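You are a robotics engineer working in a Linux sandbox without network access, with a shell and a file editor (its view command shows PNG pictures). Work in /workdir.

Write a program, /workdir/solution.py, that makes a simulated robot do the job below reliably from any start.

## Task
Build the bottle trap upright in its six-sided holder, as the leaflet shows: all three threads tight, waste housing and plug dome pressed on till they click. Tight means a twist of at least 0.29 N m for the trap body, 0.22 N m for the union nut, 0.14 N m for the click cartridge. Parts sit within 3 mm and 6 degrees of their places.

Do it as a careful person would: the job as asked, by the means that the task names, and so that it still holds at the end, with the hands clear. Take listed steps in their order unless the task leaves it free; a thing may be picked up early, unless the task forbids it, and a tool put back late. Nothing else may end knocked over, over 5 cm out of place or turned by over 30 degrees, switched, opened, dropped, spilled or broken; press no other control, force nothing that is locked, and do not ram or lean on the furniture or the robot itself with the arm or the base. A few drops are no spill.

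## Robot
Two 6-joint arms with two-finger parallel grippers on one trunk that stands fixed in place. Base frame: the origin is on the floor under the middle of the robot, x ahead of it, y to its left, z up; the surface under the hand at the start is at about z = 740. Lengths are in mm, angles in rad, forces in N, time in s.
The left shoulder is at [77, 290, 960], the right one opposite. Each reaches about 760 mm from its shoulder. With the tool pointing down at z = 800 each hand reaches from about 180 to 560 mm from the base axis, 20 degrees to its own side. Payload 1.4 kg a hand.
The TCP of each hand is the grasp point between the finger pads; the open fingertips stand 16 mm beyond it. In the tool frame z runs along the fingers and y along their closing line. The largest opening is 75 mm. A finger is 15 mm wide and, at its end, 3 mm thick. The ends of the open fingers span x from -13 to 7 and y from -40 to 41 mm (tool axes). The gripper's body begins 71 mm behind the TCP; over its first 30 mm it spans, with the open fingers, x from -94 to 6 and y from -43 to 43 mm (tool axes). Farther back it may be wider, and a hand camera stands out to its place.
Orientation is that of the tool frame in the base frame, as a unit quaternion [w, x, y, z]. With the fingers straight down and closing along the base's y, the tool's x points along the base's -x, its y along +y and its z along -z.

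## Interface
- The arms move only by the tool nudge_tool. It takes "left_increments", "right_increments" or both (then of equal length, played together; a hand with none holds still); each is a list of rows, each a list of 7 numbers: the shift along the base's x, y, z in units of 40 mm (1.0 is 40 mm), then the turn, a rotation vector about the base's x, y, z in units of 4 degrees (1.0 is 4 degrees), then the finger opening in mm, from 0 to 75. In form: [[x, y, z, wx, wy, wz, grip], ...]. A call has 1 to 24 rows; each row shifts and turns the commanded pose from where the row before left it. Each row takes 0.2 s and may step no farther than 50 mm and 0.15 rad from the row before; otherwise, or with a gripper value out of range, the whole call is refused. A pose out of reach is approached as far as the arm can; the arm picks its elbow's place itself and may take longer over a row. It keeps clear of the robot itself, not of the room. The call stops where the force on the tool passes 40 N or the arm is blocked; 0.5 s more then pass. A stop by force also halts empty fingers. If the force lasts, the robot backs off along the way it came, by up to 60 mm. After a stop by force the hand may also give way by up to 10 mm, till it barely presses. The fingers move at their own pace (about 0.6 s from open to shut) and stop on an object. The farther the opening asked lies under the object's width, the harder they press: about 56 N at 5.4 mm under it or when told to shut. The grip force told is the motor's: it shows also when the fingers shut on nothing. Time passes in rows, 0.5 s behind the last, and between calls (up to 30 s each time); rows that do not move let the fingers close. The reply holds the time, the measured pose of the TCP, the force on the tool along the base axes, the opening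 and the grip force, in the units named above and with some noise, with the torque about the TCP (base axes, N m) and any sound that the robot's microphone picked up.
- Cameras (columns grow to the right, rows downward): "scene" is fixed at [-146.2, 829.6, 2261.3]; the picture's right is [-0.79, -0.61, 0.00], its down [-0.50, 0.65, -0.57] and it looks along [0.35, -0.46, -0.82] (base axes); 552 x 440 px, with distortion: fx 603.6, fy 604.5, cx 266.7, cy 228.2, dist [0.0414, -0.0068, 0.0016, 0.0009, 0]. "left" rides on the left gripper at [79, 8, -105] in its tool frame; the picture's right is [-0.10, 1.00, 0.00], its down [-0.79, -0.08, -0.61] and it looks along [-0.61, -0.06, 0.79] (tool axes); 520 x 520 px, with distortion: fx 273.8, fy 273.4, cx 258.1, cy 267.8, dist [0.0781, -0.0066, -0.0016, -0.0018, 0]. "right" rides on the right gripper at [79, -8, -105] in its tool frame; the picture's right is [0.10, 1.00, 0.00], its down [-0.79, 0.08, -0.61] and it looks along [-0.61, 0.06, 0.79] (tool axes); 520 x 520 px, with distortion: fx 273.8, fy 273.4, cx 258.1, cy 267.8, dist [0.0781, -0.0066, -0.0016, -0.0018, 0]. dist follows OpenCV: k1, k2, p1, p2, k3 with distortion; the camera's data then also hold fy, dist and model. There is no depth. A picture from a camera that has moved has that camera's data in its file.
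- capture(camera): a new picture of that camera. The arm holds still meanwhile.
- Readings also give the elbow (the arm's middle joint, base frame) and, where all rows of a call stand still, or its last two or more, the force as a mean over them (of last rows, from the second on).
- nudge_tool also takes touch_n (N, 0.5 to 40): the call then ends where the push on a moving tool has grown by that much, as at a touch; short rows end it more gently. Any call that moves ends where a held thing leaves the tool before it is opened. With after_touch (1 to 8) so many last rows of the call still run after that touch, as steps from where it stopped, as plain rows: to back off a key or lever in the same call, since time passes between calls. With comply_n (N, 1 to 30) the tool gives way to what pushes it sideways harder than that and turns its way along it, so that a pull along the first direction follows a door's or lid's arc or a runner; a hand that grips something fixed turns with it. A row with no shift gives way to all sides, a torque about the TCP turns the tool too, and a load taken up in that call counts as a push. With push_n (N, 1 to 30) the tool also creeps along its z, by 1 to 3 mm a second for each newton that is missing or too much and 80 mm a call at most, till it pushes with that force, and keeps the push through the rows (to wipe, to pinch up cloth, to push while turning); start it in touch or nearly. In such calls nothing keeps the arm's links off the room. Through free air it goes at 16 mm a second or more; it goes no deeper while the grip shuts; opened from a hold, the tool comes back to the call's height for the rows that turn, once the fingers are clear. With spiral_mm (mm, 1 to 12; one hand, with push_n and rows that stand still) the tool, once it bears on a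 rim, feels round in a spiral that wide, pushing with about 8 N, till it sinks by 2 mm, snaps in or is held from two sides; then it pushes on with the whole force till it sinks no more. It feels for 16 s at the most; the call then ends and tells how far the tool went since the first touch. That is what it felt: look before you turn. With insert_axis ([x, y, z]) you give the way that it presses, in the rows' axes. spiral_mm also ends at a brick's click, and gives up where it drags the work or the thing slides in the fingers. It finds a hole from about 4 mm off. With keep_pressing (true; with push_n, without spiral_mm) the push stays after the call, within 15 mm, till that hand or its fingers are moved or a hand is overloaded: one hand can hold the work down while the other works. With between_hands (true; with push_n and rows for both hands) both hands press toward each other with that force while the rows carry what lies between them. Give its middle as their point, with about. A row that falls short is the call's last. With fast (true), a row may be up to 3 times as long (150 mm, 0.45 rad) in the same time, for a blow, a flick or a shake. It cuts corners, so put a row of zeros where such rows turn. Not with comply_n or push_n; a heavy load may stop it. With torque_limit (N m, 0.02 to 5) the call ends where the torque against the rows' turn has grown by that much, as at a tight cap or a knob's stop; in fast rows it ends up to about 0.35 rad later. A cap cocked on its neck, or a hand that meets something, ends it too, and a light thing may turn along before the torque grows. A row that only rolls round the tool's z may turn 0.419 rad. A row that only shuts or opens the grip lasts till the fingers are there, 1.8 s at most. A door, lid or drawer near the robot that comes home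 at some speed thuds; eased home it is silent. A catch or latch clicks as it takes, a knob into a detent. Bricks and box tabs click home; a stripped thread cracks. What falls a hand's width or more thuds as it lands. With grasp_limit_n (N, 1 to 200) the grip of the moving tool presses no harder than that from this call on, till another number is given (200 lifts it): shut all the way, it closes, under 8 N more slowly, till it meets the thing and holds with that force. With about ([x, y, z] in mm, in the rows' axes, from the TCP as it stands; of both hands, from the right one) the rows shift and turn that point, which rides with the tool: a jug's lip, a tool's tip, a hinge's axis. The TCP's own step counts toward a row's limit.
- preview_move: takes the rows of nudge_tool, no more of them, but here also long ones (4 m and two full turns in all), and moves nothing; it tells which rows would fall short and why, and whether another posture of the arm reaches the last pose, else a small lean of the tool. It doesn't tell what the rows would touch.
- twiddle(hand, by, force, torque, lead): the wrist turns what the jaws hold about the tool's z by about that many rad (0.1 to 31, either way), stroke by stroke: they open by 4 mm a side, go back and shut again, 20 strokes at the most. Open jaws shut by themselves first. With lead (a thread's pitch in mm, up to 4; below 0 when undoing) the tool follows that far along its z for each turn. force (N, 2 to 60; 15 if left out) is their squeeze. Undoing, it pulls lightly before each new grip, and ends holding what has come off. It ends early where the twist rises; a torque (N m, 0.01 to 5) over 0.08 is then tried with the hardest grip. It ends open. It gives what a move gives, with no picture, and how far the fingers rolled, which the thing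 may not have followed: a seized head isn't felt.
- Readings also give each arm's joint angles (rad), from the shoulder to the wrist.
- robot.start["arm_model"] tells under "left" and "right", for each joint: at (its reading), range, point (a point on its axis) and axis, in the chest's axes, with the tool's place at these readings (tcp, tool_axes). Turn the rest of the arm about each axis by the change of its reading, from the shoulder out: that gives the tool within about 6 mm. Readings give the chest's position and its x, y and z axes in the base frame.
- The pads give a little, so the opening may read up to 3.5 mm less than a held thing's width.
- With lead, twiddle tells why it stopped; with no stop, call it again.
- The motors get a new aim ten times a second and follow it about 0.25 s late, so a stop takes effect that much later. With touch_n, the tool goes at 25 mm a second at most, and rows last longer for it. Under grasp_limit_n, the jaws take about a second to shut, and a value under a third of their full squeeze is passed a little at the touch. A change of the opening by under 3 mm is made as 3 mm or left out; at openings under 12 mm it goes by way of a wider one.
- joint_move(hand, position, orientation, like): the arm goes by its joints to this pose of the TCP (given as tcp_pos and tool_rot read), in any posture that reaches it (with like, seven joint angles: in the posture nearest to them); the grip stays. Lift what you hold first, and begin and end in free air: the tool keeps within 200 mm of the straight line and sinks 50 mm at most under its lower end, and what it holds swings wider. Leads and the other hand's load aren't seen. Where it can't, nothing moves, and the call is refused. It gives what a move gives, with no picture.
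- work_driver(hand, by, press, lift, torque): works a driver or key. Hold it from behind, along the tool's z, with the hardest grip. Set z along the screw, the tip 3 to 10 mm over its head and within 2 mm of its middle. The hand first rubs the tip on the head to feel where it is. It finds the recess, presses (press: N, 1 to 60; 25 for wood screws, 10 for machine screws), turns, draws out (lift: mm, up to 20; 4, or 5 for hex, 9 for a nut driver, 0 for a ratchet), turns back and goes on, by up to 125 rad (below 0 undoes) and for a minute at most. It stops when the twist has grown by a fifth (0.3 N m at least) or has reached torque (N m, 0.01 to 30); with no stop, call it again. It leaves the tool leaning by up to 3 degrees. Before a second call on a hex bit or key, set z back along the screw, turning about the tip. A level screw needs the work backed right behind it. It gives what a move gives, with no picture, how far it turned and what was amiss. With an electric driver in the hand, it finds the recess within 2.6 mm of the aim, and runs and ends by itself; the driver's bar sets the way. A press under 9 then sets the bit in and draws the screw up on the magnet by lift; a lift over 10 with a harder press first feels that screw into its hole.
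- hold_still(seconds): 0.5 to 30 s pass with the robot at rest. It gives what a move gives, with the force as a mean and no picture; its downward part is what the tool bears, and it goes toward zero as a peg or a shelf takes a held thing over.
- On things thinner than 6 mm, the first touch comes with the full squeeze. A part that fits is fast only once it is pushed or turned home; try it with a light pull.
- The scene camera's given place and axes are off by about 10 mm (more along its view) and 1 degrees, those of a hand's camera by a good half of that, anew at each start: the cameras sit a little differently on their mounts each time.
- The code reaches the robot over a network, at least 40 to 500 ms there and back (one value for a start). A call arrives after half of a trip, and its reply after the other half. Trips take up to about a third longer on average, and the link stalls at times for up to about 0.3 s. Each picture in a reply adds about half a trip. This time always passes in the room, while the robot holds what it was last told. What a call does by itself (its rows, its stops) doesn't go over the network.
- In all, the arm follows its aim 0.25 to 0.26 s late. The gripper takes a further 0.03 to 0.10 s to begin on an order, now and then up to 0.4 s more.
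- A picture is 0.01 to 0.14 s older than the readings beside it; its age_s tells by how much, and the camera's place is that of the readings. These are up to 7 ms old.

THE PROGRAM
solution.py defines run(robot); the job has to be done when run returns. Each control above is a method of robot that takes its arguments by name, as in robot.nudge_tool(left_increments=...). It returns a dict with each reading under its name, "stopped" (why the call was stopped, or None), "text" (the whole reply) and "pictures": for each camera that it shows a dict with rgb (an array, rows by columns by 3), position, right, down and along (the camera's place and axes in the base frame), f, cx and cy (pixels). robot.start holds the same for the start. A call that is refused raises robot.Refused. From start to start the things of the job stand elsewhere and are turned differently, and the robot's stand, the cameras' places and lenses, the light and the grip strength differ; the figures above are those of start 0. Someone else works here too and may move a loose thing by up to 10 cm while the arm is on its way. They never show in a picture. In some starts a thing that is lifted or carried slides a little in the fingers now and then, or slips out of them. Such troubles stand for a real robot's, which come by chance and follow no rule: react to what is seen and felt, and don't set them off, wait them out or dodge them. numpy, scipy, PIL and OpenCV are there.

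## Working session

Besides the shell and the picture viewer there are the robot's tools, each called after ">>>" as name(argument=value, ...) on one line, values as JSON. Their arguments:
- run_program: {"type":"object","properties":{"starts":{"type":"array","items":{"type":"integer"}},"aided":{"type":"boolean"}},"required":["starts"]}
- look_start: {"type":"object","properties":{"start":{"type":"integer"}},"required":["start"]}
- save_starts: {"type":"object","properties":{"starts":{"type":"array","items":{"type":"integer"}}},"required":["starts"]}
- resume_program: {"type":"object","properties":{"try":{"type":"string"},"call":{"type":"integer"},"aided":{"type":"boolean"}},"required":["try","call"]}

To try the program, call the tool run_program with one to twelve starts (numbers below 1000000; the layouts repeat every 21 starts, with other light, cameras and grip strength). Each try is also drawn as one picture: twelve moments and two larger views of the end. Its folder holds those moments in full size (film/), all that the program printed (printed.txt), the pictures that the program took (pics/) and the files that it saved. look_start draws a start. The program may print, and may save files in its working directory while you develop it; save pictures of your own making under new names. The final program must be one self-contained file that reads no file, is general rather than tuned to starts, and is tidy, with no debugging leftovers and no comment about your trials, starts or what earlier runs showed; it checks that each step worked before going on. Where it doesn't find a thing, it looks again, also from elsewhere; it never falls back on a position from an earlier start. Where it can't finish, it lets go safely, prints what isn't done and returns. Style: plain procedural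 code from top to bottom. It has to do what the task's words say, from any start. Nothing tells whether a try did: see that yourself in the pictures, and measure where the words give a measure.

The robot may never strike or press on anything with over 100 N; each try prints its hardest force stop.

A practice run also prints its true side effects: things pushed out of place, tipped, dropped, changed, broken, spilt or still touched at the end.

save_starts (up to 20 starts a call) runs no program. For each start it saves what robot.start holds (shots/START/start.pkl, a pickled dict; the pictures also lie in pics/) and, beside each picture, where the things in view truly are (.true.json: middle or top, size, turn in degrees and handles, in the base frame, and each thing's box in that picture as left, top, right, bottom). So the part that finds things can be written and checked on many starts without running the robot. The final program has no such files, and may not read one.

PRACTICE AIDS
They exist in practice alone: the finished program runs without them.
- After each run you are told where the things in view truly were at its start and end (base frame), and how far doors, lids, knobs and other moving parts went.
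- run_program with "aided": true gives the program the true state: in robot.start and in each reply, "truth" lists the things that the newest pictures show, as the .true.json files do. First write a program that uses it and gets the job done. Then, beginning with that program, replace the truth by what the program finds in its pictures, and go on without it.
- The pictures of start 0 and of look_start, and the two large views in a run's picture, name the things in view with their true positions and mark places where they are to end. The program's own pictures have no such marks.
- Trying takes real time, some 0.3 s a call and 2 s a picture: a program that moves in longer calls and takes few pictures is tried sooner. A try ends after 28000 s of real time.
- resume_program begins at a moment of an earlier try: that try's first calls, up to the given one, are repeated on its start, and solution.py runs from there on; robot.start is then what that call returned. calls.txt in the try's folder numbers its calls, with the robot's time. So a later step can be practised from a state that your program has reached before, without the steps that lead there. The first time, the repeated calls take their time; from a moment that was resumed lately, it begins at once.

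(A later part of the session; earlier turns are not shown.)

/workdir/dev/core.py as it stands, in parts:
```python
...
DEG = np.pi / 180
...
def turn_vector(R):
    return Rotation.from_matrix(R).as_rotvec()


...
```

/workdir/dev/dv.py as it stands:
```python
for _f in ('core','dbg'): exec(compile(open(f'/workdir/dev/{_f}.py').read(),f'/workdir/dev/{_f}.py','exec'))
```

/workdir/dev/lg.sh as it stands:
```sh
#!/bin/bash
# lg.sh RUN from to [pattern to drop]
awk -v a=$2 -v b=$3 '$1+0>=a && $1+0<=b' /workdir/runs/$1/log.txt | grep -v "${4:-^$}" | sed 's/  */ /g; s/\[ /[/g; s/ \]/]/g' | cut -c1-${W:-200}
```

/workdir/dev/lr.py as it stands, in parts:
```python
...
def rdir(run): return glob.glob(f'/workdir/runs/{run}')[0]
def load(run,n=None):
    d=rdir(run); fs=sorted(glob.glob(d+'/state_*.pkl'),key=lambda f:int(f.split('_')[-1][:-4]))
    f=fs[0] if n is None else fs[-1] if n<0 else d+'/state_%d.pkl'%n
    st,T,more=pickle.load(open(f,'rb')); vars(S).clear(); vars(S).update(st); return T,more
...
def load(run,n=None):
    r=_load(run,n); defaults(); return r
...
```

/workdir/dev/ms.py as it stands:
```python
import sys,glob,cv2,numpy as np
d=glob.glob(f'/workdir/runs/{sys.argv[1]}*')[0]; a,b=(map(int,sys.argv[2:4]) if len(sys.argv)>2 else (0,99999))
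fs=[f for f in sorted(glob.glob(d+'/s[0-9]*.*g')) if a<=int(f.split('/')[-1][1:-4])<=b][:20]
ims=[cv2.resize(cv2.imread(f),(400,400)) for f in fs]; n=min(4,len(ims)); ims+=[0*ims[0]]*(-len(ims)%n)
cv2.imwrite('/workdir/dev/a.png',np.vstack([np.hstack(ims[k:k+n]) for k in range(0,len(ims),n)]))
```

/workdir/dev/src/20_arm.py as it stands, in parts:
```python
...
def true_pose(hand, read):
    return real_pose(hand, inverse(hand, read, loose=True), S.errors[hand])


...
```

```bash
cd /workdir/dev && W=200 ./lg.sh 068_start104 462 634 "resting\|reg "; python3 ms.py 068_start104 490 555
```

```text
 464 ===== check_seat tube right t670 cpu115
 466 see tube 0.55(0.47)/152 moved [0.7 0.3 -0.8] at [0.7 0.3 133.2] lean [-0.3 0.9] T[tube [509.0, -226.0] yaw 23.0 tilt 0 z [824.0, 924.0]]
 466 SEAT tube 0.55 [0.7 0.3 -0.8] [-0.3 0.9]
 466 ===== build_in washer t670 cpu116
 466 direct washer 105 0.86
 466 take washer right 0 [45. 30. 0.] q2 2.60
 484 held washer 0.71/124 [-0.1 -0. 0.4] [-0. 0. 0.] gap 40.1 T[washer [293.0, -365.0] yaw -135.0 tilt 0 z [805.0, 813.0]]
 484 taken True gap 40.1
 484 ===== put_in washer right t696 cpu119
 487 watch left [473. -49. 976.]
 489 see tube 0.51(0.50)/171 moved [-0.1 0.1 -0.2] at [-0.1 0.1 108.8] lean [1. -0.2] T[tube [509.0, -226.0] yaw 23.0 tilt 0 z [824.0, 924.0]]
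 489 see washer 0.70(0.67)/164 moved [-0.9 -0.1 0.7] at [-2.9 0.3 205.5] lean [0.5 -0.1] T[washer [505.0, -226.0] yaw -171.0 tilt 0 z [946.0, 954.0]]
 494 see tube 0.50(0.43)/141 moved [0.1 -0.2 -0.6] at [1.4 -0.4 183.2] lean [1. -0.3] T[tube [509.0, -226.0] yaw 23.0 tilt 0 z [824.0, 924.0]]
 494 see washer 0.63(0.62)/161 moved [0. 0. -0.] at [1.7 -0.7 192.4] lean [1. -0.3] T[washer [510.0, -227.0] yaw -171.0 tilt 1 z [932.0, 941.0]]
 497 see tube 0.54(0.52)/142 moved [-0. 0.7 -0.2] at [1.4 0.3 183.] lean [1.1 -0.4] T[tube [509.0, -226.0] yaw 23.0 tilt 0 z [824.0, 924.0]]
 497 see washer 0.65(0.64)/161 moved [-0.2 0.1 0.] at [1.7 -0.7 188.] lean [1. -0.3] T[washer [510.0, -227.0] yaw -171.0 tilt 1 z [928.0, 936.0]]
 500 see tube 0.54(0.52)/137 moved [0.1 -0.4 -0.1] at [1.5 -0.1 182.9] lean [1.2 -0.2] T[tube [509.0, -226.0] yaw 23.0 tilt 0 z [824.0, 924.0]]
 500 see washer 0.65(0.65)/162 moved [0.2 -0.5 -0.2] at [1.5 -0.7 187.3] lean [1.2 -0.4] T[washer [510.0, -227.0] yaw -171.0 tilt 1 z [927.0, 936.0]]
 506 lowered 8.2 of 55.0 at [513.8 -225.1 930.1] lag [-7.3 -1.2 -7.8] F [0.1, 0.9, 7.3] T [-0.02, 0.05, 0.05] gap 40.1
 509 see tube 0.43(0.41)/117 moved [0.4 0. 0.] at [0.4 0. 109.] lean [0.7 -0.7] T[tube [501.0, -228.0] yaw 23.0 tilt 0 z [832.0, 932.0]]
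 509 see washer 0.35(0.32)/160 moved [0.6 -0.1 -3.4] at [-0.6 -2.4 181.6] lean [9.5 0.9] T[washer [504.0, -227.0] yaw -171.0 tilt 26 z [918.0, 943.0]]
 514 see tube 0.52(0.43)/144 moved [0.4 0.4 -0.4] at [1.8 -0.4 183.6] lean [0.6 -0.5] T[tube [510.0, -226.0] yaw 22.0 tilt 0 z [824.0, 924.0]]
 514 see washer 0.26(0.19)/165 moved [-0.7 0.9 -1.5] at [0.2 0.2 190.7] lean [0.9 -0.6] T[washer [504.0, -227.0] yaw -172.0 tilt 17 z [930.0, 950.0]]
 522 see tube 0.57(0.53)/135 moved [0.1 0.3 -0.7] at [1.8 -0.1 183.] lean [0.6 -0.5] T[tube [510.0, -226.0] yaw 22.0 tilt 0 z [824.0, 924.0]]
 522 see washer 0.28(0.27)/166 moved [-0.4 0.6 -0.2] at [1.9 0. 187.3] lean [0.5 -0.5] T[washer [506.0, -226.0] yaw -172.0 tilt 17 z [927.0, 947.0]]
 527 lowered 3.6 of 55.0 at [505.4 -227. 939.1] lag [-4.4 -1.2 -4.9] F [-4.0, -0.6, 3.2] T [-0.01, 0.04, 0.01] gap 40.1
 530 see tube 0.60(0.54)/134 moved [0.6 0.2 -0.3] at [0.6 0.2 108.7] lean [1. -0.2] T[tube [510.0, -226.0] yaw 22.0 tilt 0 z [824.0, 924.0]]
 530 see washer 0.33(0.30)/169 moved [-1.4 0.1 -3.3] at [-7.9 -2.4 189.3] lean [1.5 -1.] T[washer [502.0, -227.0] yaw -172.0 tilt 17 z [928.0, 947.0]]
 533 see tube 0.51(0.42)/149 moved [0.2 0.1 -0.4] at [2.2 0. 183.3] lean [1. -0.2] T[tube [510.0, -226.0] yaw 22.0 tilt 0 z [824.0, 924.0]]
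 533 see washer 0.31(0.27)/166 moved [0.3 -0.6 0.5] at [2.8 -1. 194.1] lean [1.4 -0.3] T[washer [512.0, -226.0] yaw -172.0 tilt 16 z [933.0, 952.0]]
 537 see tube 0.56(0.56)/132 moved [-0. -0.1 -0.7] at [2.1 -0. 182.7] lean [1. -0.2] T[tube [510.0, -226.0] yaw 22.0 tilt 0 z [824.0, 924.0]]
 537 see washer 0.37(0.36)/166 moved [0.3 0.3 -0.5] at [1.9 0.4 185.9] lean [1.3 -0.1] T[washer [511.0, -225.0] yaw -172.0 tilt 16 z [924.0, 944.0]]
 544 lowered 10.8 of 55.0 at [510.8 -226.8 930.1] lag [-4.5 -0.2 -4.6] F [2.4, 0.4, 4.8] T [-0.07, 0.09, 0.0] gap 40.1
 547 see tube 0.55(0.53)/141 moved [0.8 -0.5 -0.6] at [0.8 -0.5 108.4] lean [0.4 -0.6] T[tube [510.0, -225.0] yaw 22.0 tilt 0 z [824.0, 924.0]]
 547 see washer 0.31(0.22)/179 moved [-1.9 -0.3 -8.] at [-2.8 -2.6 181.5] lean [-9.4 -1.5] T[washer [507.0, -227.0] yaw -172.0 tilt 22 z [925.0, 948.0]]
 552 see tube 0.47(0.46)/155 moved [0.4 0.9 0.] at [1.7 -0.4 183.4] lean [0.5 -0.9] T[tube [510.0, -225.0] yaw 22.0 tilt 0 z [824.0, 924.0]]
 552 see washer 0.19(0.16)/175 moved [-0.3 -0.6 0.7] at [1. -2.2 193.2] lean [0.3 -0.8] T[washer [513.0, -225.0] yaw -172.0 tilt 32 z [932.0, 960.0]]
 552 TROUBLE the washer doesn't show over the tube
 563 lowered 14.9 of 14.0 at [302. -357.1 763.8] lag [0.1 0.2 -3.] F [-5.0, -4.4, 25.0] T [0.22, 0.32, 0.24] gap 40.5
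 567 ===== build_in washer t779 cpu131
 567 direct washer 108 0.81
 567 take washer right 0 [15. 12. 0.] q2 2.47
 586 held washer 0.59/124 [0.8 -0. -0.] [0. -0. -0.] gap 40.3 T[washer [299.0, -355.0] yaw -135.0 tilt 0 z [807.0, 815.0]]
 586 taken True gap 40.3
 586 ===== put_in washer right t800 cpu133
 590 watch left [482. -105. 974.]
 592 see tube 0.56(0.52)/160 moved [0.6 0.2 -0.3] at [0.6 0.2 108.7] lean [0.9 0.2] T[tube [510.0, -225.0] yaw 22.0 tilt 0 z [824.0, 924.0]]
 592 see washer 0.68(0.63)/169 moved [-0.8 0.1 0.8] at [-2. 1.6 202.8] lean [0.8 -0.] T[washer [506.0, -224.0] yaw -140.0 tilt 0 z [943.0, 951.0]]
 596 see tube 0.53(0.49)/164 moved [0. 0. -0.8] at [1.8 0.5 182.9] lean [0.7 0.2] T[tube [510.0, -225.0] yaw 22.0 tilt 0 z [824.0, 924.0]]
 596 see washer 0.64(0.61)/163 moved [-0.3 0.1 0.2] at [2.2 0.3 193.7] lean [0.8 0.1] T[washer [511.0, -225.0] yaw -140.0 tilt 0 z [934.0, 942.0]]
 601 see tube 0.57(0.46)/141 moved [0.1 0.2 -0.1] at [1.9 0.7 182.8] lean [0.7 0.3] T[tube [510.0, -225.0] yaw 22.0 tilt 0 z [824.0, 924.0]]
 601 see washer 0.65(0.65)/163 moved [0.1 -0.5 0.6] at [2.6 -0.2 187.4] lean [0.7 0.1] T[washer [511.0, -226.0] yaw -140.0 tilt 1 z [927.0, 936.0]]
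 604 see tube 0.60(0.52)/138 moved [0.1 0. -0.2] at [1.9 0.7 182.6] lean [0.8 0.2] T[tube [510.0, -225.0] yaw 22.0 tilt 0 z [824.0, 924.0]]
 604 see washer 0.64(0.57)/164 moved [-0.1 -0.2 -0.4] at [1.2 0.2 186.2] lean [1.2 -0.] T[washer [510.0, -225.0] yaw -140.0 tilt 1 z [926.0, 935.0]]
 607 see tube 0.59(0.52)/145 moved [0. -0. 0.2] at [2. 0.7 182.8] lean [0.8 0.3] T[tube [510.0, -225.0] yaw 22.0 tilt 0 z [824.0, 924.0]]
 607 see washer 0.64(0.64)/162 moved [0.3 -0.2 0.6] at [2.6 0.6 188.] lean [0.3 0.1] T[washer [512.0, -225.0] yaw -140.0 tilt 1 z [928.0, 937.0]]
 629 lowered 55.7 of 55.0 at [507.7 -225.3 881.8] lag [0.4 -0.2 -0.7] F [0.2, -0.2, 1.5] T [0.0, 0.02, 0.01] gap 40.3
 632 ===== check_seat washer right t844 cpu138
 634 see washer 0.67(0.61)/152 moved [1.1 0.4 -0.2] at [1.1 0.4 131.8] lean [0.7 -0.7] T[washer [510.0, -225.0] yaw -140.0 tilt 0 z [868.0, 876.0]]
 634 SEAT washer 0.67 [1.1 0.4 -0.2] [0.7 -0.7]
 634 ===== build_in nut t844 cpu138
 634 direct nut 153 1.00
 634 take nut right 0 [30. 30. 0.] q2 2.02
```

View /workdir/dev/a.png

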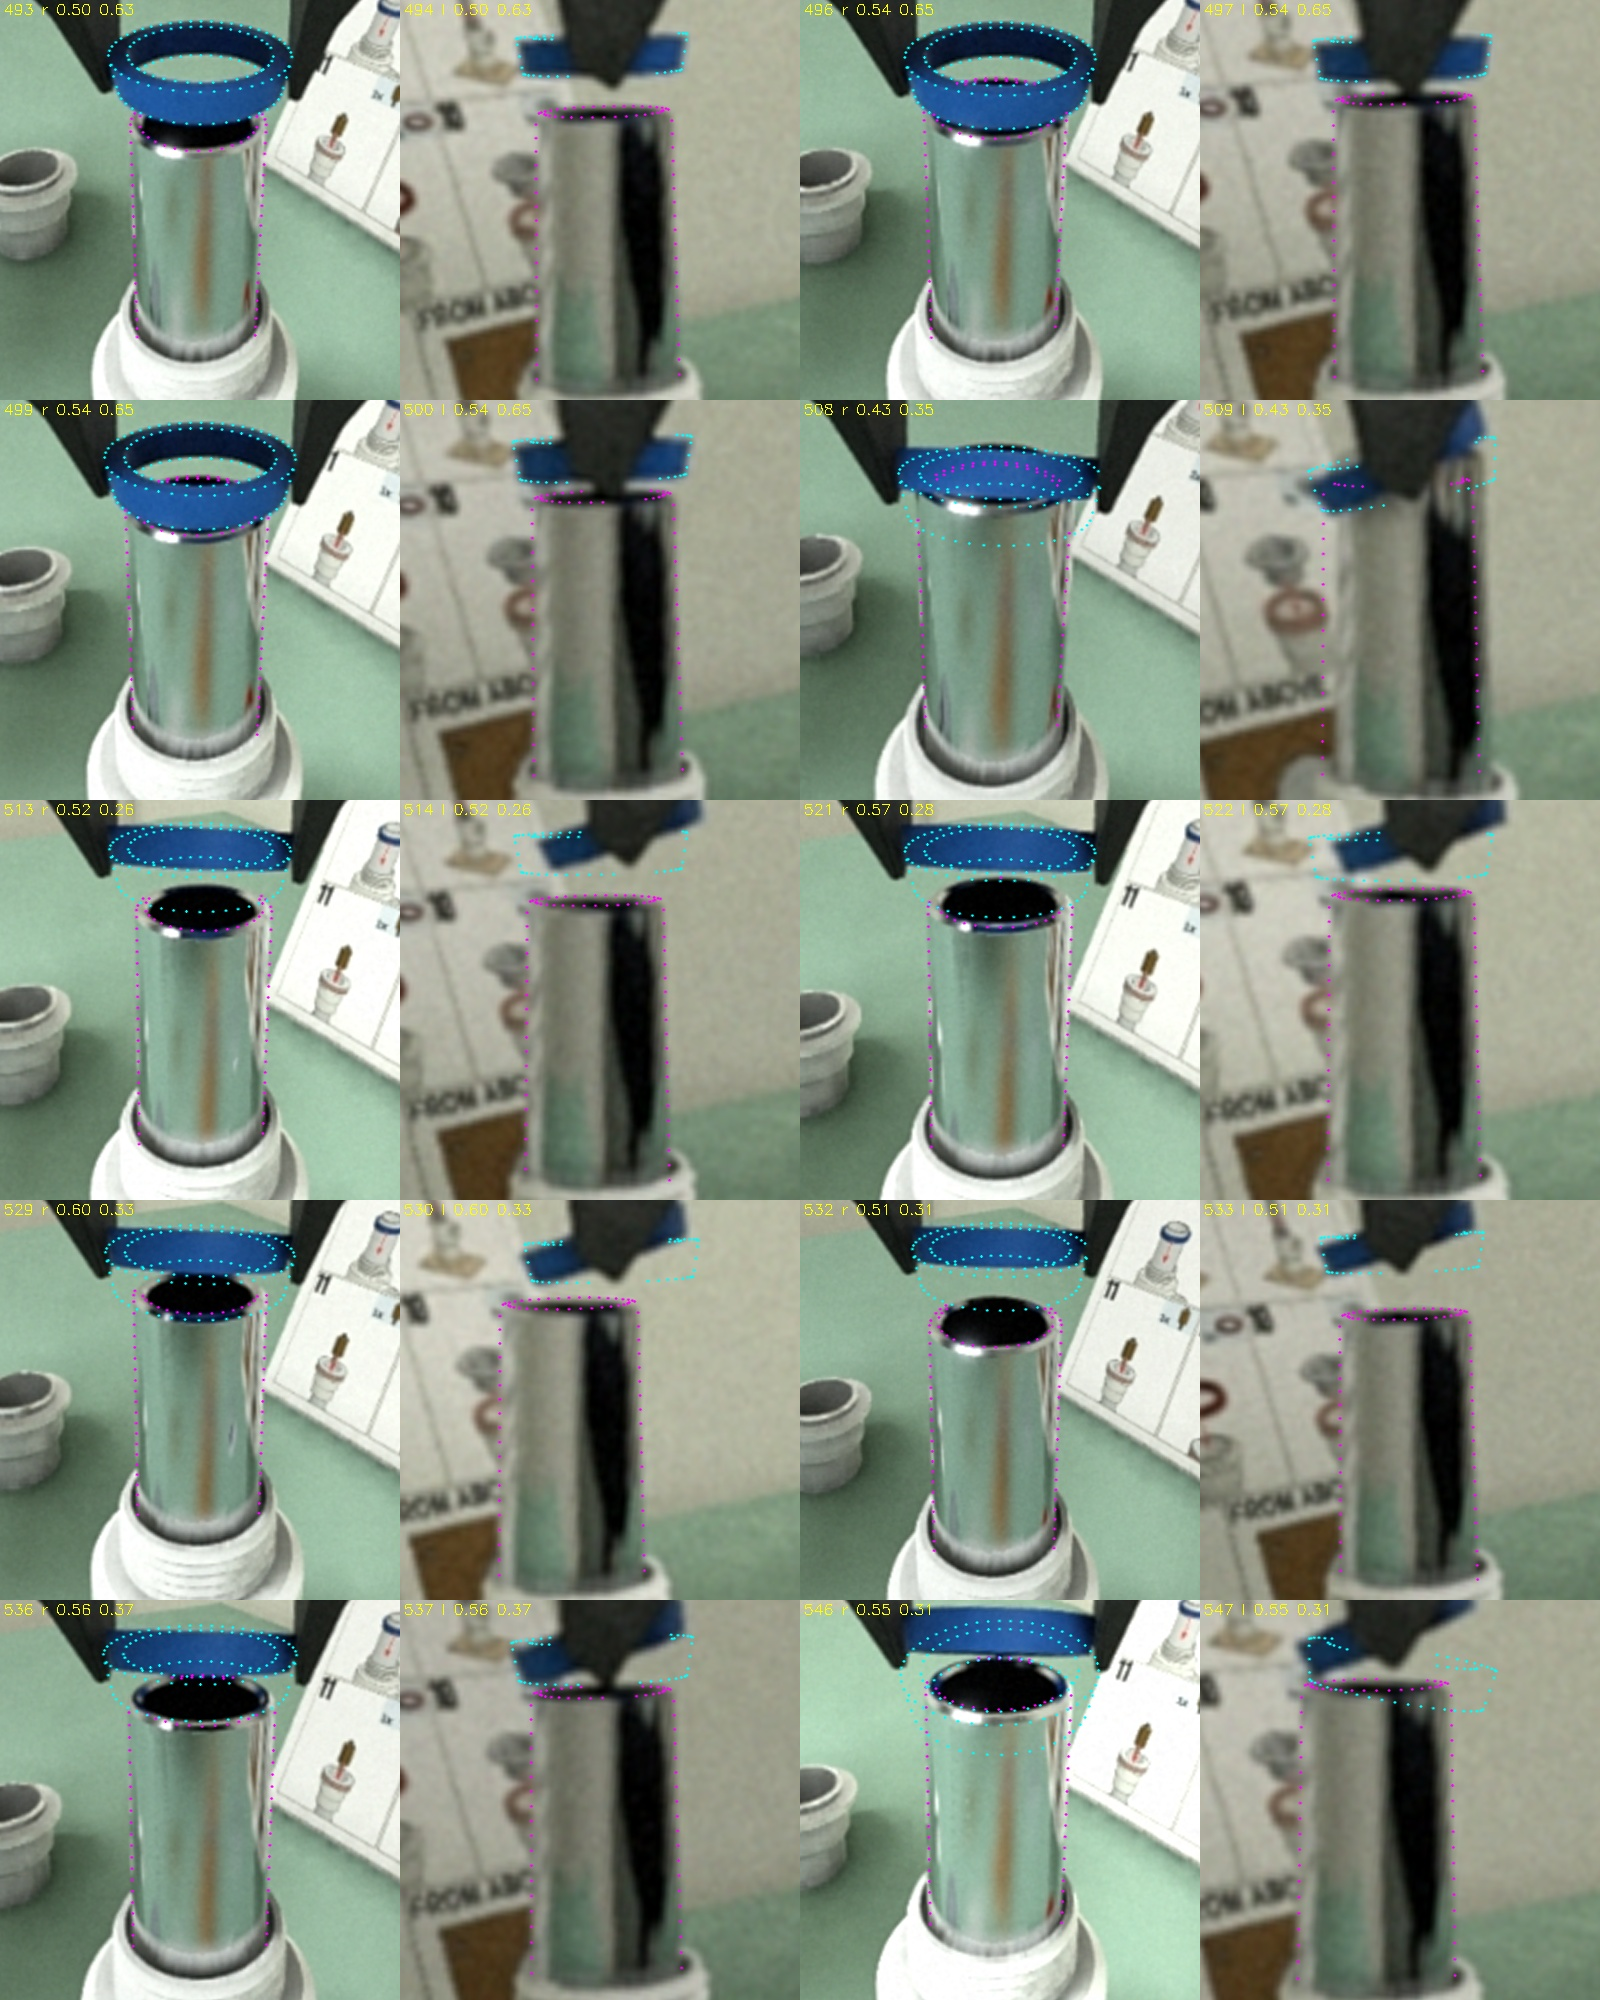

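```bash
cd /workdir/dev && export OMP_NUM_THREADS=1 && cat > rc.py <<'E'
exec(open('lr.py').read())
import sys
# rc.py RUN state hand from to : tool positions, lag and force
run,st,h,a,b=sys.argv[1],int(sys.argv[2]),sys.argv[3],int(sys.argv[4]),int(sys.argv[5]); load(run,st); np.set_printoptions(precision=1)
for r in pickle.load(open(rdir(run)+'/rec.pkl','rb')):
    if a<=r[1]<=b:
        if r[0]=='n': t=true_pose(h,r[2][h]); c=true_pose(h,r[3][h]); print(r[1],t[0],'lag',c[0]-t[0],turn_vector(c[1]@t[1].T)/DEG,'F',np.array(r[4][h][0]))
        elif r[2]==h: print(r[1],'   pic',true_pose(h,r[5])[0],'reg',r[3])
E
python3 rc.py 068_start104 484 right 492 515; python3 rc.py 068_start104 586 right 603 616; grep -h "lowered" ../runs/06[8]*/log.txt ../runs/05[25]*/log.txt | awk '{k=$5; d=$3; t[k]++; if (d<k-3) f[k]++} END{for(k in t) print k,t[k],f[k]}' | sort -n
```

```text
492 [ 506.3 -228.3  945.7] lag [ 0.7  0.2 -0.1] [ 0.2 -0.1  0.1] F [1.2 0.3 1.1]
494    pic [ 506.5 -227.6  945.8] reg [-0.8  0.9  0.7]
495 [ 506.5 -228.3  941.3] lag [ 0.2  0.5 -1. ] [ 0.3 -0.1  0.1] F [ 0.8 -0.4  0.8]
497    pic [ 506.7 -227.9  941.5] reg [-0.9  1.2  0.6]
498 [ 506.2 -227.9  940.8] lag [ 0.3  1.1 -1.5] [ 0.2 -0.1  0.1] F [0.2 0.4 0.9]
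500    pic [ 506.4 -227.7  940.9] reg [-0.8  1.   0.4]
501 [ 505.9 -227.   938. ] lag [ 0.7  0.9 -1.1] [ 0.  -0.1  0.1] F [-1.4 -1.  -0.1]
502 [ 507.4 -226.8  936.3] lag [-0.7  0.5 -1.5] [0.  0.3 0.1] F [0.1 0.6 2.9]
503 [ 507.7 -226.8  935.5] lag [-1.   0.5 -3.2] [-0.   0.4  0.1] F [-1.   0.5  3.9]
504 [ 507.5 -226.5  933.5] lag [-0.9  0.3 -3.7] [-0.   0.5  0.1] F [-0.4  0.6  4.8]
505 [ 509.  -226.3  931.6] lag [-2.4  0.  -4.3] [-0.   0.7  0. ] F [-0.7  0.   4.8]
506 [ 513.8 -225.1  930.1] lag [-7.3 -1.2 -7.8] [-0.4  2.1 -0.1] F [0.1 0.9 7.3]
507 [ 500.1 -228.5  939. ] lag [-1.1  0.1 -0.4] [-0.2  0.2  0.2] F [-6.3 -1.5 -1.9]
509    pic [ 500.6 -228.1  939.3] reg [3.1 0.2 0. ]
510 [ 497.9 -229.2  949.4] lag [ 0.6  1.9 -0.8] [-0.1 -0.3  0.2] F [3.6 0.1 1.7]
511 [ 499.2 -228.8  948.3] lag [0.4 2.6 0.1] [-0.2 -0.2  0.3] F [2.3 0.5 1. ]
512 [ 499.2 -227.   948.2] lag [0.7 1.7 0.6] [-0.2 -0.2  0.3] F [-0.1 -0.4 -0.3]
514    pic [ 499.4 -226.9  948.4] reg [-0.8 -0.4  0.4]
515 [ 500.5 -227.   947. ] lag [ 0.8  1.  -1.2] [-0.1 -0.1  0.3] F [-0.6 -0.8  1.6]
604    pic [ 508.2 -225.8  939. ] reg [-0.8  0.4  0.2]
605 [ 509.1 -225.2  940.7] lag [-0.6  0.3 -0. ] [-0.4  0.2 -0. ] F [-7.1 -1.  -1.5]
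607    pic [ 509.4 -225.3  940.8] reg [-0.8  0.3  0.1]
608 [ 508.5 -225.6  937.7] lag [-0.6  0.7 -0.4] [-0.2  0.1  0.3] F [-3.7 -0.3 -1.1]
609 [ 508.5 -225.6  937.8] lag [-0.5  1.  -0.7] [-0.1  0.1  0.4] F [-2.8 -0.4 -0.5]
610 [ 507.8 -225.3  937.2] lag [ 0.2  1.  -0.4] [-0.  -0.1  0.4] F [0.6 0.  1.1]
611 [ 507.7 -225.3  937.1] lag [ 0.8  1.1 -0.2] [ 0.  -0.2  0.4] F [ 0.8 -0.7  0.6]
612 [ 509.2 -223.9  936.8] lag [-0.2 -0.2  0.3] [-0.3 -0.1 -0. ] F [6.7 0.9 3.9]
613 [ 508.4 -224.8  936.8] lag [ 0.2 -0.1  0.7] [-0.2  0.3 -0.1] F [2.1 1.4 1. ]
614 [ 508.4 -224.8  936.7] lag [ 0.3 -0.3  1.2] [-0.3  0.4 -0.2] F [3.4 0.9 1.3]
615 [ 508.6 -225.1  935.9] lag [ 0.2 -0.2  0.2] [-0.1  0.3 -0.2] F [4.5 0.4 1.2]
616 [ 508.6 -224.9  933.2] lag [ 0.2 -0.4  0.4] [-0.1  0.1  0.1] F [-7.5 -1.  -2.3]
6.0 66 
9.0 42 12
13.0 51 16
14.0 72 46
17.0 49 12
34.0 47 18
46.0 32 
55.0 39 7
64.0 39 7
```

```bash
cd /workdir/dev && W=200 ./lg.sh 068_start102 420 530 "resting\|reg " | cut -c1-190; W=200 ./lg.sh 068_start101 770 900 "resting\|reg " | cut -c1-190 | head -60
```

```text
 425 held nut 0.62/158 [0.7 0. 0.9] [-0. 0.1 0.] gap 51.3 T[nut [530.0, 44.0] yaw -64.0 tilt 0 z [790.0, 815.0]]
 425 taken True gap 51.3
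 425 ===== put_in nut right t665 cpu104
 428 watch left [455. 11. 969.]
 430 see tube 0.60(0.55)/159 moved [0.4 0. 0.] at [0.4 0. 109.] lean [0.6 0.2] T[tube [521.0, -100.0] yaw -167.0 tilt 0 z [824.0, 924.0]]
 430 see nut 0.68(0.68)/248 moved [-1.9 -0.9 0.3] at [-3.8 -1.4 206.6] lean [0.8 0.2] T[nut [518.0, -101.0] yaw -71.0 tilt 0 z [946.0, 970.0]]
 433 see tube 0.66(0.57)/120 moved [0.1 0.1 -0.7] at [1.3 0.3 183.3] lean [0.8 0.2] T[tube [521.0, -100.0] yaw -167.0 tilt 0 z [824.0, 924.0]]
 433 see nut 0.64(0.55)/223 moved [0.2 -0.2 0.1] at [1.5 0.7 192.6] lean [0.6 0.4] T[nut [523.0, -99.0] yaw -71.0 tilt 0 z [932.0, 956.0]]
 438 see tube 0.61(0.51)/101 moved [-0.2 -0.1 -0.4] at [1.2 0.2 182.9] lean [0.7 0.1] T[tube [521.0, -100.0] yaw -167.0 tilt 0 z [824.0, 924.0]]
 438 see nut 0.61(0.47)/221 moved [0.3 0.8 -0.7] at [2.4 1. 186.5] lean [0.7 0.1] T[nut [524.0, -99.0] yaw -71.0 tilt 0 z [926.0, 951.0]]
 442 see tube 0.58(0.46)/93 moved [-0.1 -0.1 -0.1] at [1.1 0.2 182.8] lean [0.6 0.1] T[tube [521.0, -100.0] yaw -167.0 tilt 0 z [824.0, 924.0]]
 442 see nut 0.62(0.46)/221 moved [0.4 -0.3 -0.2] at [1.5 -0.3 185.9] lean [0.8 0.] T[nut [523.0, -100.0] yaw -71.0 tilt 0 z [926.0, 950.0]]
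 454 lowered 20.3 of 64.0 at [521.6 -98.9 925.4] lag [-3.8 -2.8 -4.6] F [2.8, 2.2, 4.8] T [-0.04, 0.09, -0.05] gap 51.3
 457 see tube 0.62(0.49)/74 moved [0.3 0.1 0.2] at [0.3 0.1 109.2] lean [0.3 -0.] T[tube [520.0, -100.0] yaw -167.0 tilt 0 z [824.0, 924.0]]
 457 see nut 0.62(0.57)/221 moved [-1.3 -0.6 1.2] at [-4.4 -2. 186.3] lean [1.9 0.5] T[nut [518.0, -101.0] yaw -71.0 tilt 1 z [926.0, 951.0]]
 461 see tube 0.60(0.49)/122 moved [0.4 0.3 -0.8] at [1.1 0.3 183.5] lean [0.3 -0.] T[tube [520.0, -100.0] yaw -167.0 tilt 0 z [824.0, 924.0]]
 461 see nut 0.65(0.56)/224 moved [0.3 -0.1 -1.3] at [0.3 -0.3 192.8] lean [0.8 0.4] T[nut [522.0, -100.0] yaw -71.0 tilt 0 z [932.0, 956.0]]
 464 see tube 0.67(0.60)/98 moved [-0.1 -0.1 -0.2] at [1. 0.2 183.2] lean [0.3 -0.] T[tube [520.0, -100.0] yaw -167.0 tilt 0 z [824.0, 924.0]]
 464 see nut 0.62(0.48)/221 moved [-0.1 -0.1 0.3] at [0.4 -0. 187.8] lean [0.3 0.] T[nut [522.0, -100.0] yaw -71.0 tilt 1 z [927.0, 952.0]]
 476 lowered 21.0 of 64.0 at [520.7 -99.4 925.2] lag [-2.7 -1.9 -3.7] F [2.3, 0.6, 3.2] T [-0.06, 0.08, 0.03] gap 51.3
 479 see tube 0.64(0.55)/100 moved [0.4 0. -0.3] at [0.4 0. 108.7] lean [0.4 0.1] T[tube [520.0, -100.0] yaw -167.0 tilt 0 z [824.0, 924.0]]
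 479 see nut 0.67(0.65)/222 moved [-1.4 -0.8 1.3] at [-3.1 -1.1 188.9] lean [0.9 0.2] T[nut [520.0, -100.0] yaw -70.0 tilt 0 z [928.0, 952.0]]
 483 see tube 0.61(0.51)/121 moved [0.2 0.2 -0.5] at [1.1 0.3 183.2] lean [0.4 0.1] T[tube [520.0, -100.0] yaw -167.0 tilt 0 z [824.0, 924.0]]
 483 see nut 0.65(0.55)/223 moved [0.8 0.2 -1.5] at [1.2 0.6 191.8] lean [0.6 0.2] T[nut [523.0, -99.0] yaw -70.0 tilt 0 z [931.0, 956.0]]
 486 see tube 0.65(0.56)/100 moved [-0.2 -0.1 -0.2] at [0.9 0.3 183.1] lean [0.4 0.1] T[tube [520.0, -100.0] yaw -167.0 tilt 0 z [824.0, 924.0]]
 486 see nut 0.62(0.47)/222 moved [-0.1 0.1 -1.] at [0.6 0.4 187.4] lean [0.6 0.3] T[nut [522.0, -99.0] yaw -70.0 tilt 0 z [927.0, 951.0]]
 498 lowered 22.1 of 64.0 at [521.3 -100. 924.8] lag [-3.6 -2.3 -3.8] F [1.9, 0.5, 5.5] T [-0.13, 0.14, 0.02] gap 51.3
 501 see tube 0.66(0.57)/100 moved [0.4 0.1 -0.3] at [0.4 0.1 108.7] lean [0.5 0.1] T[tube [520.0, -100.0] yaw -167.0 tilt 0 z [824.0, 924.0]]
 501 see nut 0.68(0.66)/220 moved [-0.2 0.4 0.1] at [-3.9 -2.2 188.5] lean [1.6 0.3] T[nut [518.0, -102.0] yaw -70.0 tilt 1 z [928.0, 953.0]]
 505 see tube 0.60(0.50)/123 moved [0.2 0.1 -0.5] at [1.2 0.4 183.2] lean [0.6 0.2] T[tube [520.0, -100.0] yaw -167.0 tilt 0 z [824.0, 924.0]]
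 505 see nut 0.64(0.53)/220 moved [0.1 -0.5 0.5] at [1.6 -0.7 193.8] lean [0.6 0.2] T[nut [523.0, -101.0] yaw -71.0 tilt 0 z [933.0, 958.0]]
 508 see tube 0.66(0.57)/100 moved [-0.1 0. -0.1] at [1.2 0.4 183.1] lean [0.5 0.2] T[tube [520.0, -100.0] yaw -167.0 tilt 0 z [824.0, 924.0]]
 508 see nut 0.63(0.50)/221 moved [-0.1 -0.3 0.1] at [0.8 0. 187.6] lean [0.7 0.4] T[nut [523.0, -100.0] yaw -70.0 tilt 0 z [927.0, 951.0]]
 516 lowered 20.2 of 64.0 at [522.1 -96.7 924.9] lag [-4.8 -1.5 -4.3] F [-2.5, -2.3, 3.4] T [-0.02, 0.02, 0.0] gap 51.2
 519 see tube 0.66(0.57)/100 moved [0.4 0.2 -0.3] at [0.4 0.2 108.7] lean [0.4 0.] T[tube [520.0, -100.0] yaw -167.0 tilt 0 z [824.0, 924.0]]
 519 see nut 0.68(0.66)/221 moved [2.6 1.3 -1.] at [-0.8 1.5 186.8] lean [2.2 0.9] T[nut [518.0, -99.0] yaw -71.0 tilt 2 z [927.0, 952.0]]
 523 see tube 0.63(0.55)/121 moved [-0. -0. -0.7] at [0.8 0.2 183.] lean [0.2 0.1] T[tube [520.0, -100.0] yaw -167.0 tilt 0 z [824.0, 924.0]]
 523 see nut 0.66(0.57)/220 moved [-0.1 0.7 -0.3] at [1.4 0.8 192.6] lean [0.6 -0.] T[nut [520.0, -100.0] yaw -71.0 tilt 0 z [933.0, 958.0]]
 774 see strainer 0.57(0.46)/268 moved [0.5 -0.4 0.] at [0.4 -1.8 223.1] lean [0.6 0.2] T[strainer [519.0, -1.0] yaw 108.0 tilt 0 z [941.0, 963.0]]
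 774 see cartridge 0.75(0.69)/128 moved [-0. -0.3 0.4] at [-0.6 -2. 232.5] lean [-0.1 -0.5] T[cartridge [519.0, -2.0] yaw 102.0 tilt 1 z [972.0, 1031.0]]
 781 see strainer 0.56(0.49)/255 moved [0.1 -0. -0.] at [0.4 -1.8 223.1] lean [0.5 0.2] T[strainer [519.0, -1.0] yaw 108.0 tilt 0 z [941.0, 963.0]]
 781 see cartridge 0.75(0.72)/128 moved [0.7 0.3 -0.3] at [0.5 -1.9 226.1] lean [0. 0.] T[cartridge [520.0, -2.0] yaw 102.0 tilt 1 z [966.0, 1024.0]]
 790 lowered 22.3 of 34.0 at [516.5 1.2 996.2] lag [-0.9 1.6 -2.4] F [0.7, -1.1, 1.7] T [0.09, 0.07, 0.02] gap 20.4
 793 see strainer 0.51(0.37)/260 moved [-0.1 -1.5 0.2] at [-0.1 -1.5 223.2] lean [0.4 0.1] T[strainer [519.0, -1.0] yaw 108.0 tilt 0 z [941.0, 963.0]]
 793 see cartridge 0.71(0.64)/129 moved [0.7 -0.2 0.9] at [-2.8 0.8 227.] lean [1. -0.8] T[cartridge [517.0, 0.0] yaw 102.0 tilt 0 z [967.0, 1025.0]]
 798 see strainer 0.56(0.49)/268 moved [0.3 -0.3 -0.2] at [0.2 -1.8 223.1] lean [0.5 0.1] T[strainer [519.0, -1.0] yaw 108.0 tilt 0 z [941.0, 963.0]]
 798 see cartridge 0.74(0.71)/128 moved [-0.3 -0.5 -0.6] at [0.1 -1.5 231.8] lean [0. 0.] T[cartridge [519.0, -2.0] yaw 102.0 tilt 1 z [971.0, 1030.0]]
 802 see strainer 0.55(0.43)/257 moved [0.1 -0.1 -0.1] at [0.3 -1.8 223.] lean [0.6 0.1] T[strainer [519.0, -1.0] yaw 108.0 tilt 0 z [941.0, 963.0]]
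 802 see cartridge 0.70(0.64)/128 moved [-0.4 -0. 0.4] at [-0.3 -1.7 227.9] lean [-0. 0.] T[cartridge [519.0, -2.0] yaw 102.0 tilt 1 z [968.0, 1026.0]]
 813 lowered 21.9 of 34.0 at [516.8 1.3 996.2] lag [-1.3 1.4 -3.9] F [2.5, -1.2, 2.5] T [0.04, 0.05, 0.03] gap 20.4
 816 see strainer 0.54(0.45)/257 moved [-0.2 -1.3 0.2] at [-0.2 -1.3 223.2] lean [0.4 0.1] T[strainer [519.0, -1.0] yaw 108.0 tilt 0 z [941.0, 963.0]]
 816 see cartridge 0.72(0.66)/128 moved [0.3 -0.7 0.4] at [-4.1 0.9 225.4] lean [1.5 -0.7] T[cartridge [516.0, 0.0] yaw 102.0 tilt 0 z [965.0, 1024.0]]
 819 see strainer 0.59(0.51)/268 moved [0.4 -0.3 -0.1] at [0.1 -1.7 223.1] lean [0.6 0.2] T[strainer [519.0, -1.0] yaw 108.0 tilt 0 z [941.0, 963.0]]
 819 see cartridge 0.73(0.67)/128 moved [0.1 -0.2 0.4] at [0.4 -1.5 232.1] lean [0.1 0.] T[cartridge [520.0, -2.0] yaw 102.0 tilt 1 z [972.0, 1030.0]]
 822 see strainer 0.59(0.53)/256 moved [0.4 1.2 -0.4] at [0.5 -0.5 222.8] lean [0.6 0.2] T[strainer [519.0, -1.0] yaw 108.0 tilt 0 z [941.0, 963.0]]
 822 see cartridge 0.74(0.72)/129 moved [0.1 0.9 -0.7] at [0.5 -0.3 226.3] lean [0.2 0.3] T[cartridge [519.0, -1.0] yaw 102.0 tilt 1 z [966.0, 1025.0]]
 833 lowered 22.3 of 34.0 at [515.9 0.8 996.5] lag [-0.7 0.6 -1.6] F [2.0, -1.6, 1.4] T [0.04, 0.08, 0.03] gap 20.4
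 836 see strainer 0.57(0.49)/259 moved [-0.1 -1.4 0.2] at [-0.1 -1.4 223.2] lean [0.4 0.1] T[strainer [519.0, -1.0] yaw 108.0 tilt 0 z [941.0, 963.0]]
 836 see cartridge 0.73(0.69)/129 moved [-0.9 0.7 0.7] at [-1.5 -0.9 227.2] lean [0.6 -0.4] T[cartridge [518.0, -1.0] yaw 102.0 tilt 1 z [967.0, 1025.0]]
 841 see strainer 0.55(0.43)/268 moved [0.3 -0.3 -0.1] at [0.2 -1.7 223.1] lean [0.6 0.1] T[strainer [519.0, -1.0] yaw 108.0 tilt 0 z [941.0, 963.0]]
 841 see cartridge 0.73(0.63)/127 moved [-0.4 0.1 0.7] at [-0.8 -1.3 234.4] lean [0.1 0.] T[cartridge [519.0, -1.0] yaw 102.0 tilt 1 z [974.0, 1032.0]]
 844 see strainer 0.54(0.39)/258 moved [0.2 -0.1 -0.1] at [0.4 -1.9 223.] lean [0.6 0.1] T[strainer [519.0, -1.0] yaw 108.0 tilt 0 z [941.0, 963.0]]
 844 see cartridge 0.69(0.62)/128 moved [-0.6 -0.3 -0.1] at [-0.2 -1.5 227.6] lean [0.1 -0.2] T[cartridge [520.0, -2.0] yaw 102.0 tilt 1 z [967.0, 1026.0]]
 856 lowered 22.0 of 34.0 at [517.6 2.1 996.1] lag [-1.6 0.2 -2.6] F [-0.9, 0.2, 2.0] T [0.03, 0.05, 0.02] gap 20.4
 859 see strainer 0.59(0.54)/257 moved [-0.5 -0.7 -0.2] at [-0.5 -0.7 222.8] lean [0.5 0.1] T[strainer [519.0, -1.0] yaw 108.0 tilt 0 z [941.0, 963.0]]
 859 see cartridge 0.71(0.61)/128 moved [-0.4 -0. 1.3] at [-0.6 0.6 225.6] lean [0.7 -0.5] T[cartridge [519.0, 0.0] yaw 102.0 tilt 0 z [966.0, 1024.0]]
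 862 see strainer 0.58(0.47)/268 moved [0.4 -0.8 0.3] at [-0.1 -1.5 223.2] lean [0.6 0.1] T[strainer [519.0, -1.0] yaw 108.0 tilt 0 z [941.0, 963.0]]
 862 see cartridge 0.73(0.64)/127 moved [-0.2 -0.1 0.1] at [-1.3 -0.3 231.4] lean [0.2 -0.3] T[cartridge [519.0, -1.0] yaw 102.0 tilt 1 z [971.0, 1030.0]]
 867 see strainer 0.57(0.43)/258 moved [0.2 -0.2 -0.] at [0.2 -1.7 223.1] lean [0.6 0.2] T[strainer [519.0, -1.0] yaw 108.0 tilt 0 z [941.0, 963.0]]
 867 see cartridge 0.72(0.65)/127 moved [-0.3 -0.3 0.5] at [-0.5 -1.5 227.7] lean [-0.1 -0.] T[cartridge [519.0, -2.0] yaw 102.0 tilt 1 z [968.0, 1026.0]]
 886 lowered 34.4 of 34.0 at [513.9 4. 983.8] lag [1.6 -1.7 0.1] F [-1.2, -0.3, 0.9] T [0.16, 0.18, 0.0] gap 20.4
 889 ===== check_seat cartridge left t1524 cpu171
 891 see cartridge 0.62(0.51)/89 moved [0.6 -0.4 -1.1] at [0.6 -0.4 218.9] lean [0.9 -0.5] T[cartridge [520.0, -1.0] yaw 102.0 tilt 0 z [931.0, 989.0]]
 891 SEAT cartridge 0.62 [0.6 -0.4 3.9] [0.9 -0.5]
 891 ===== tighten cartridge t1524 cpu172
```

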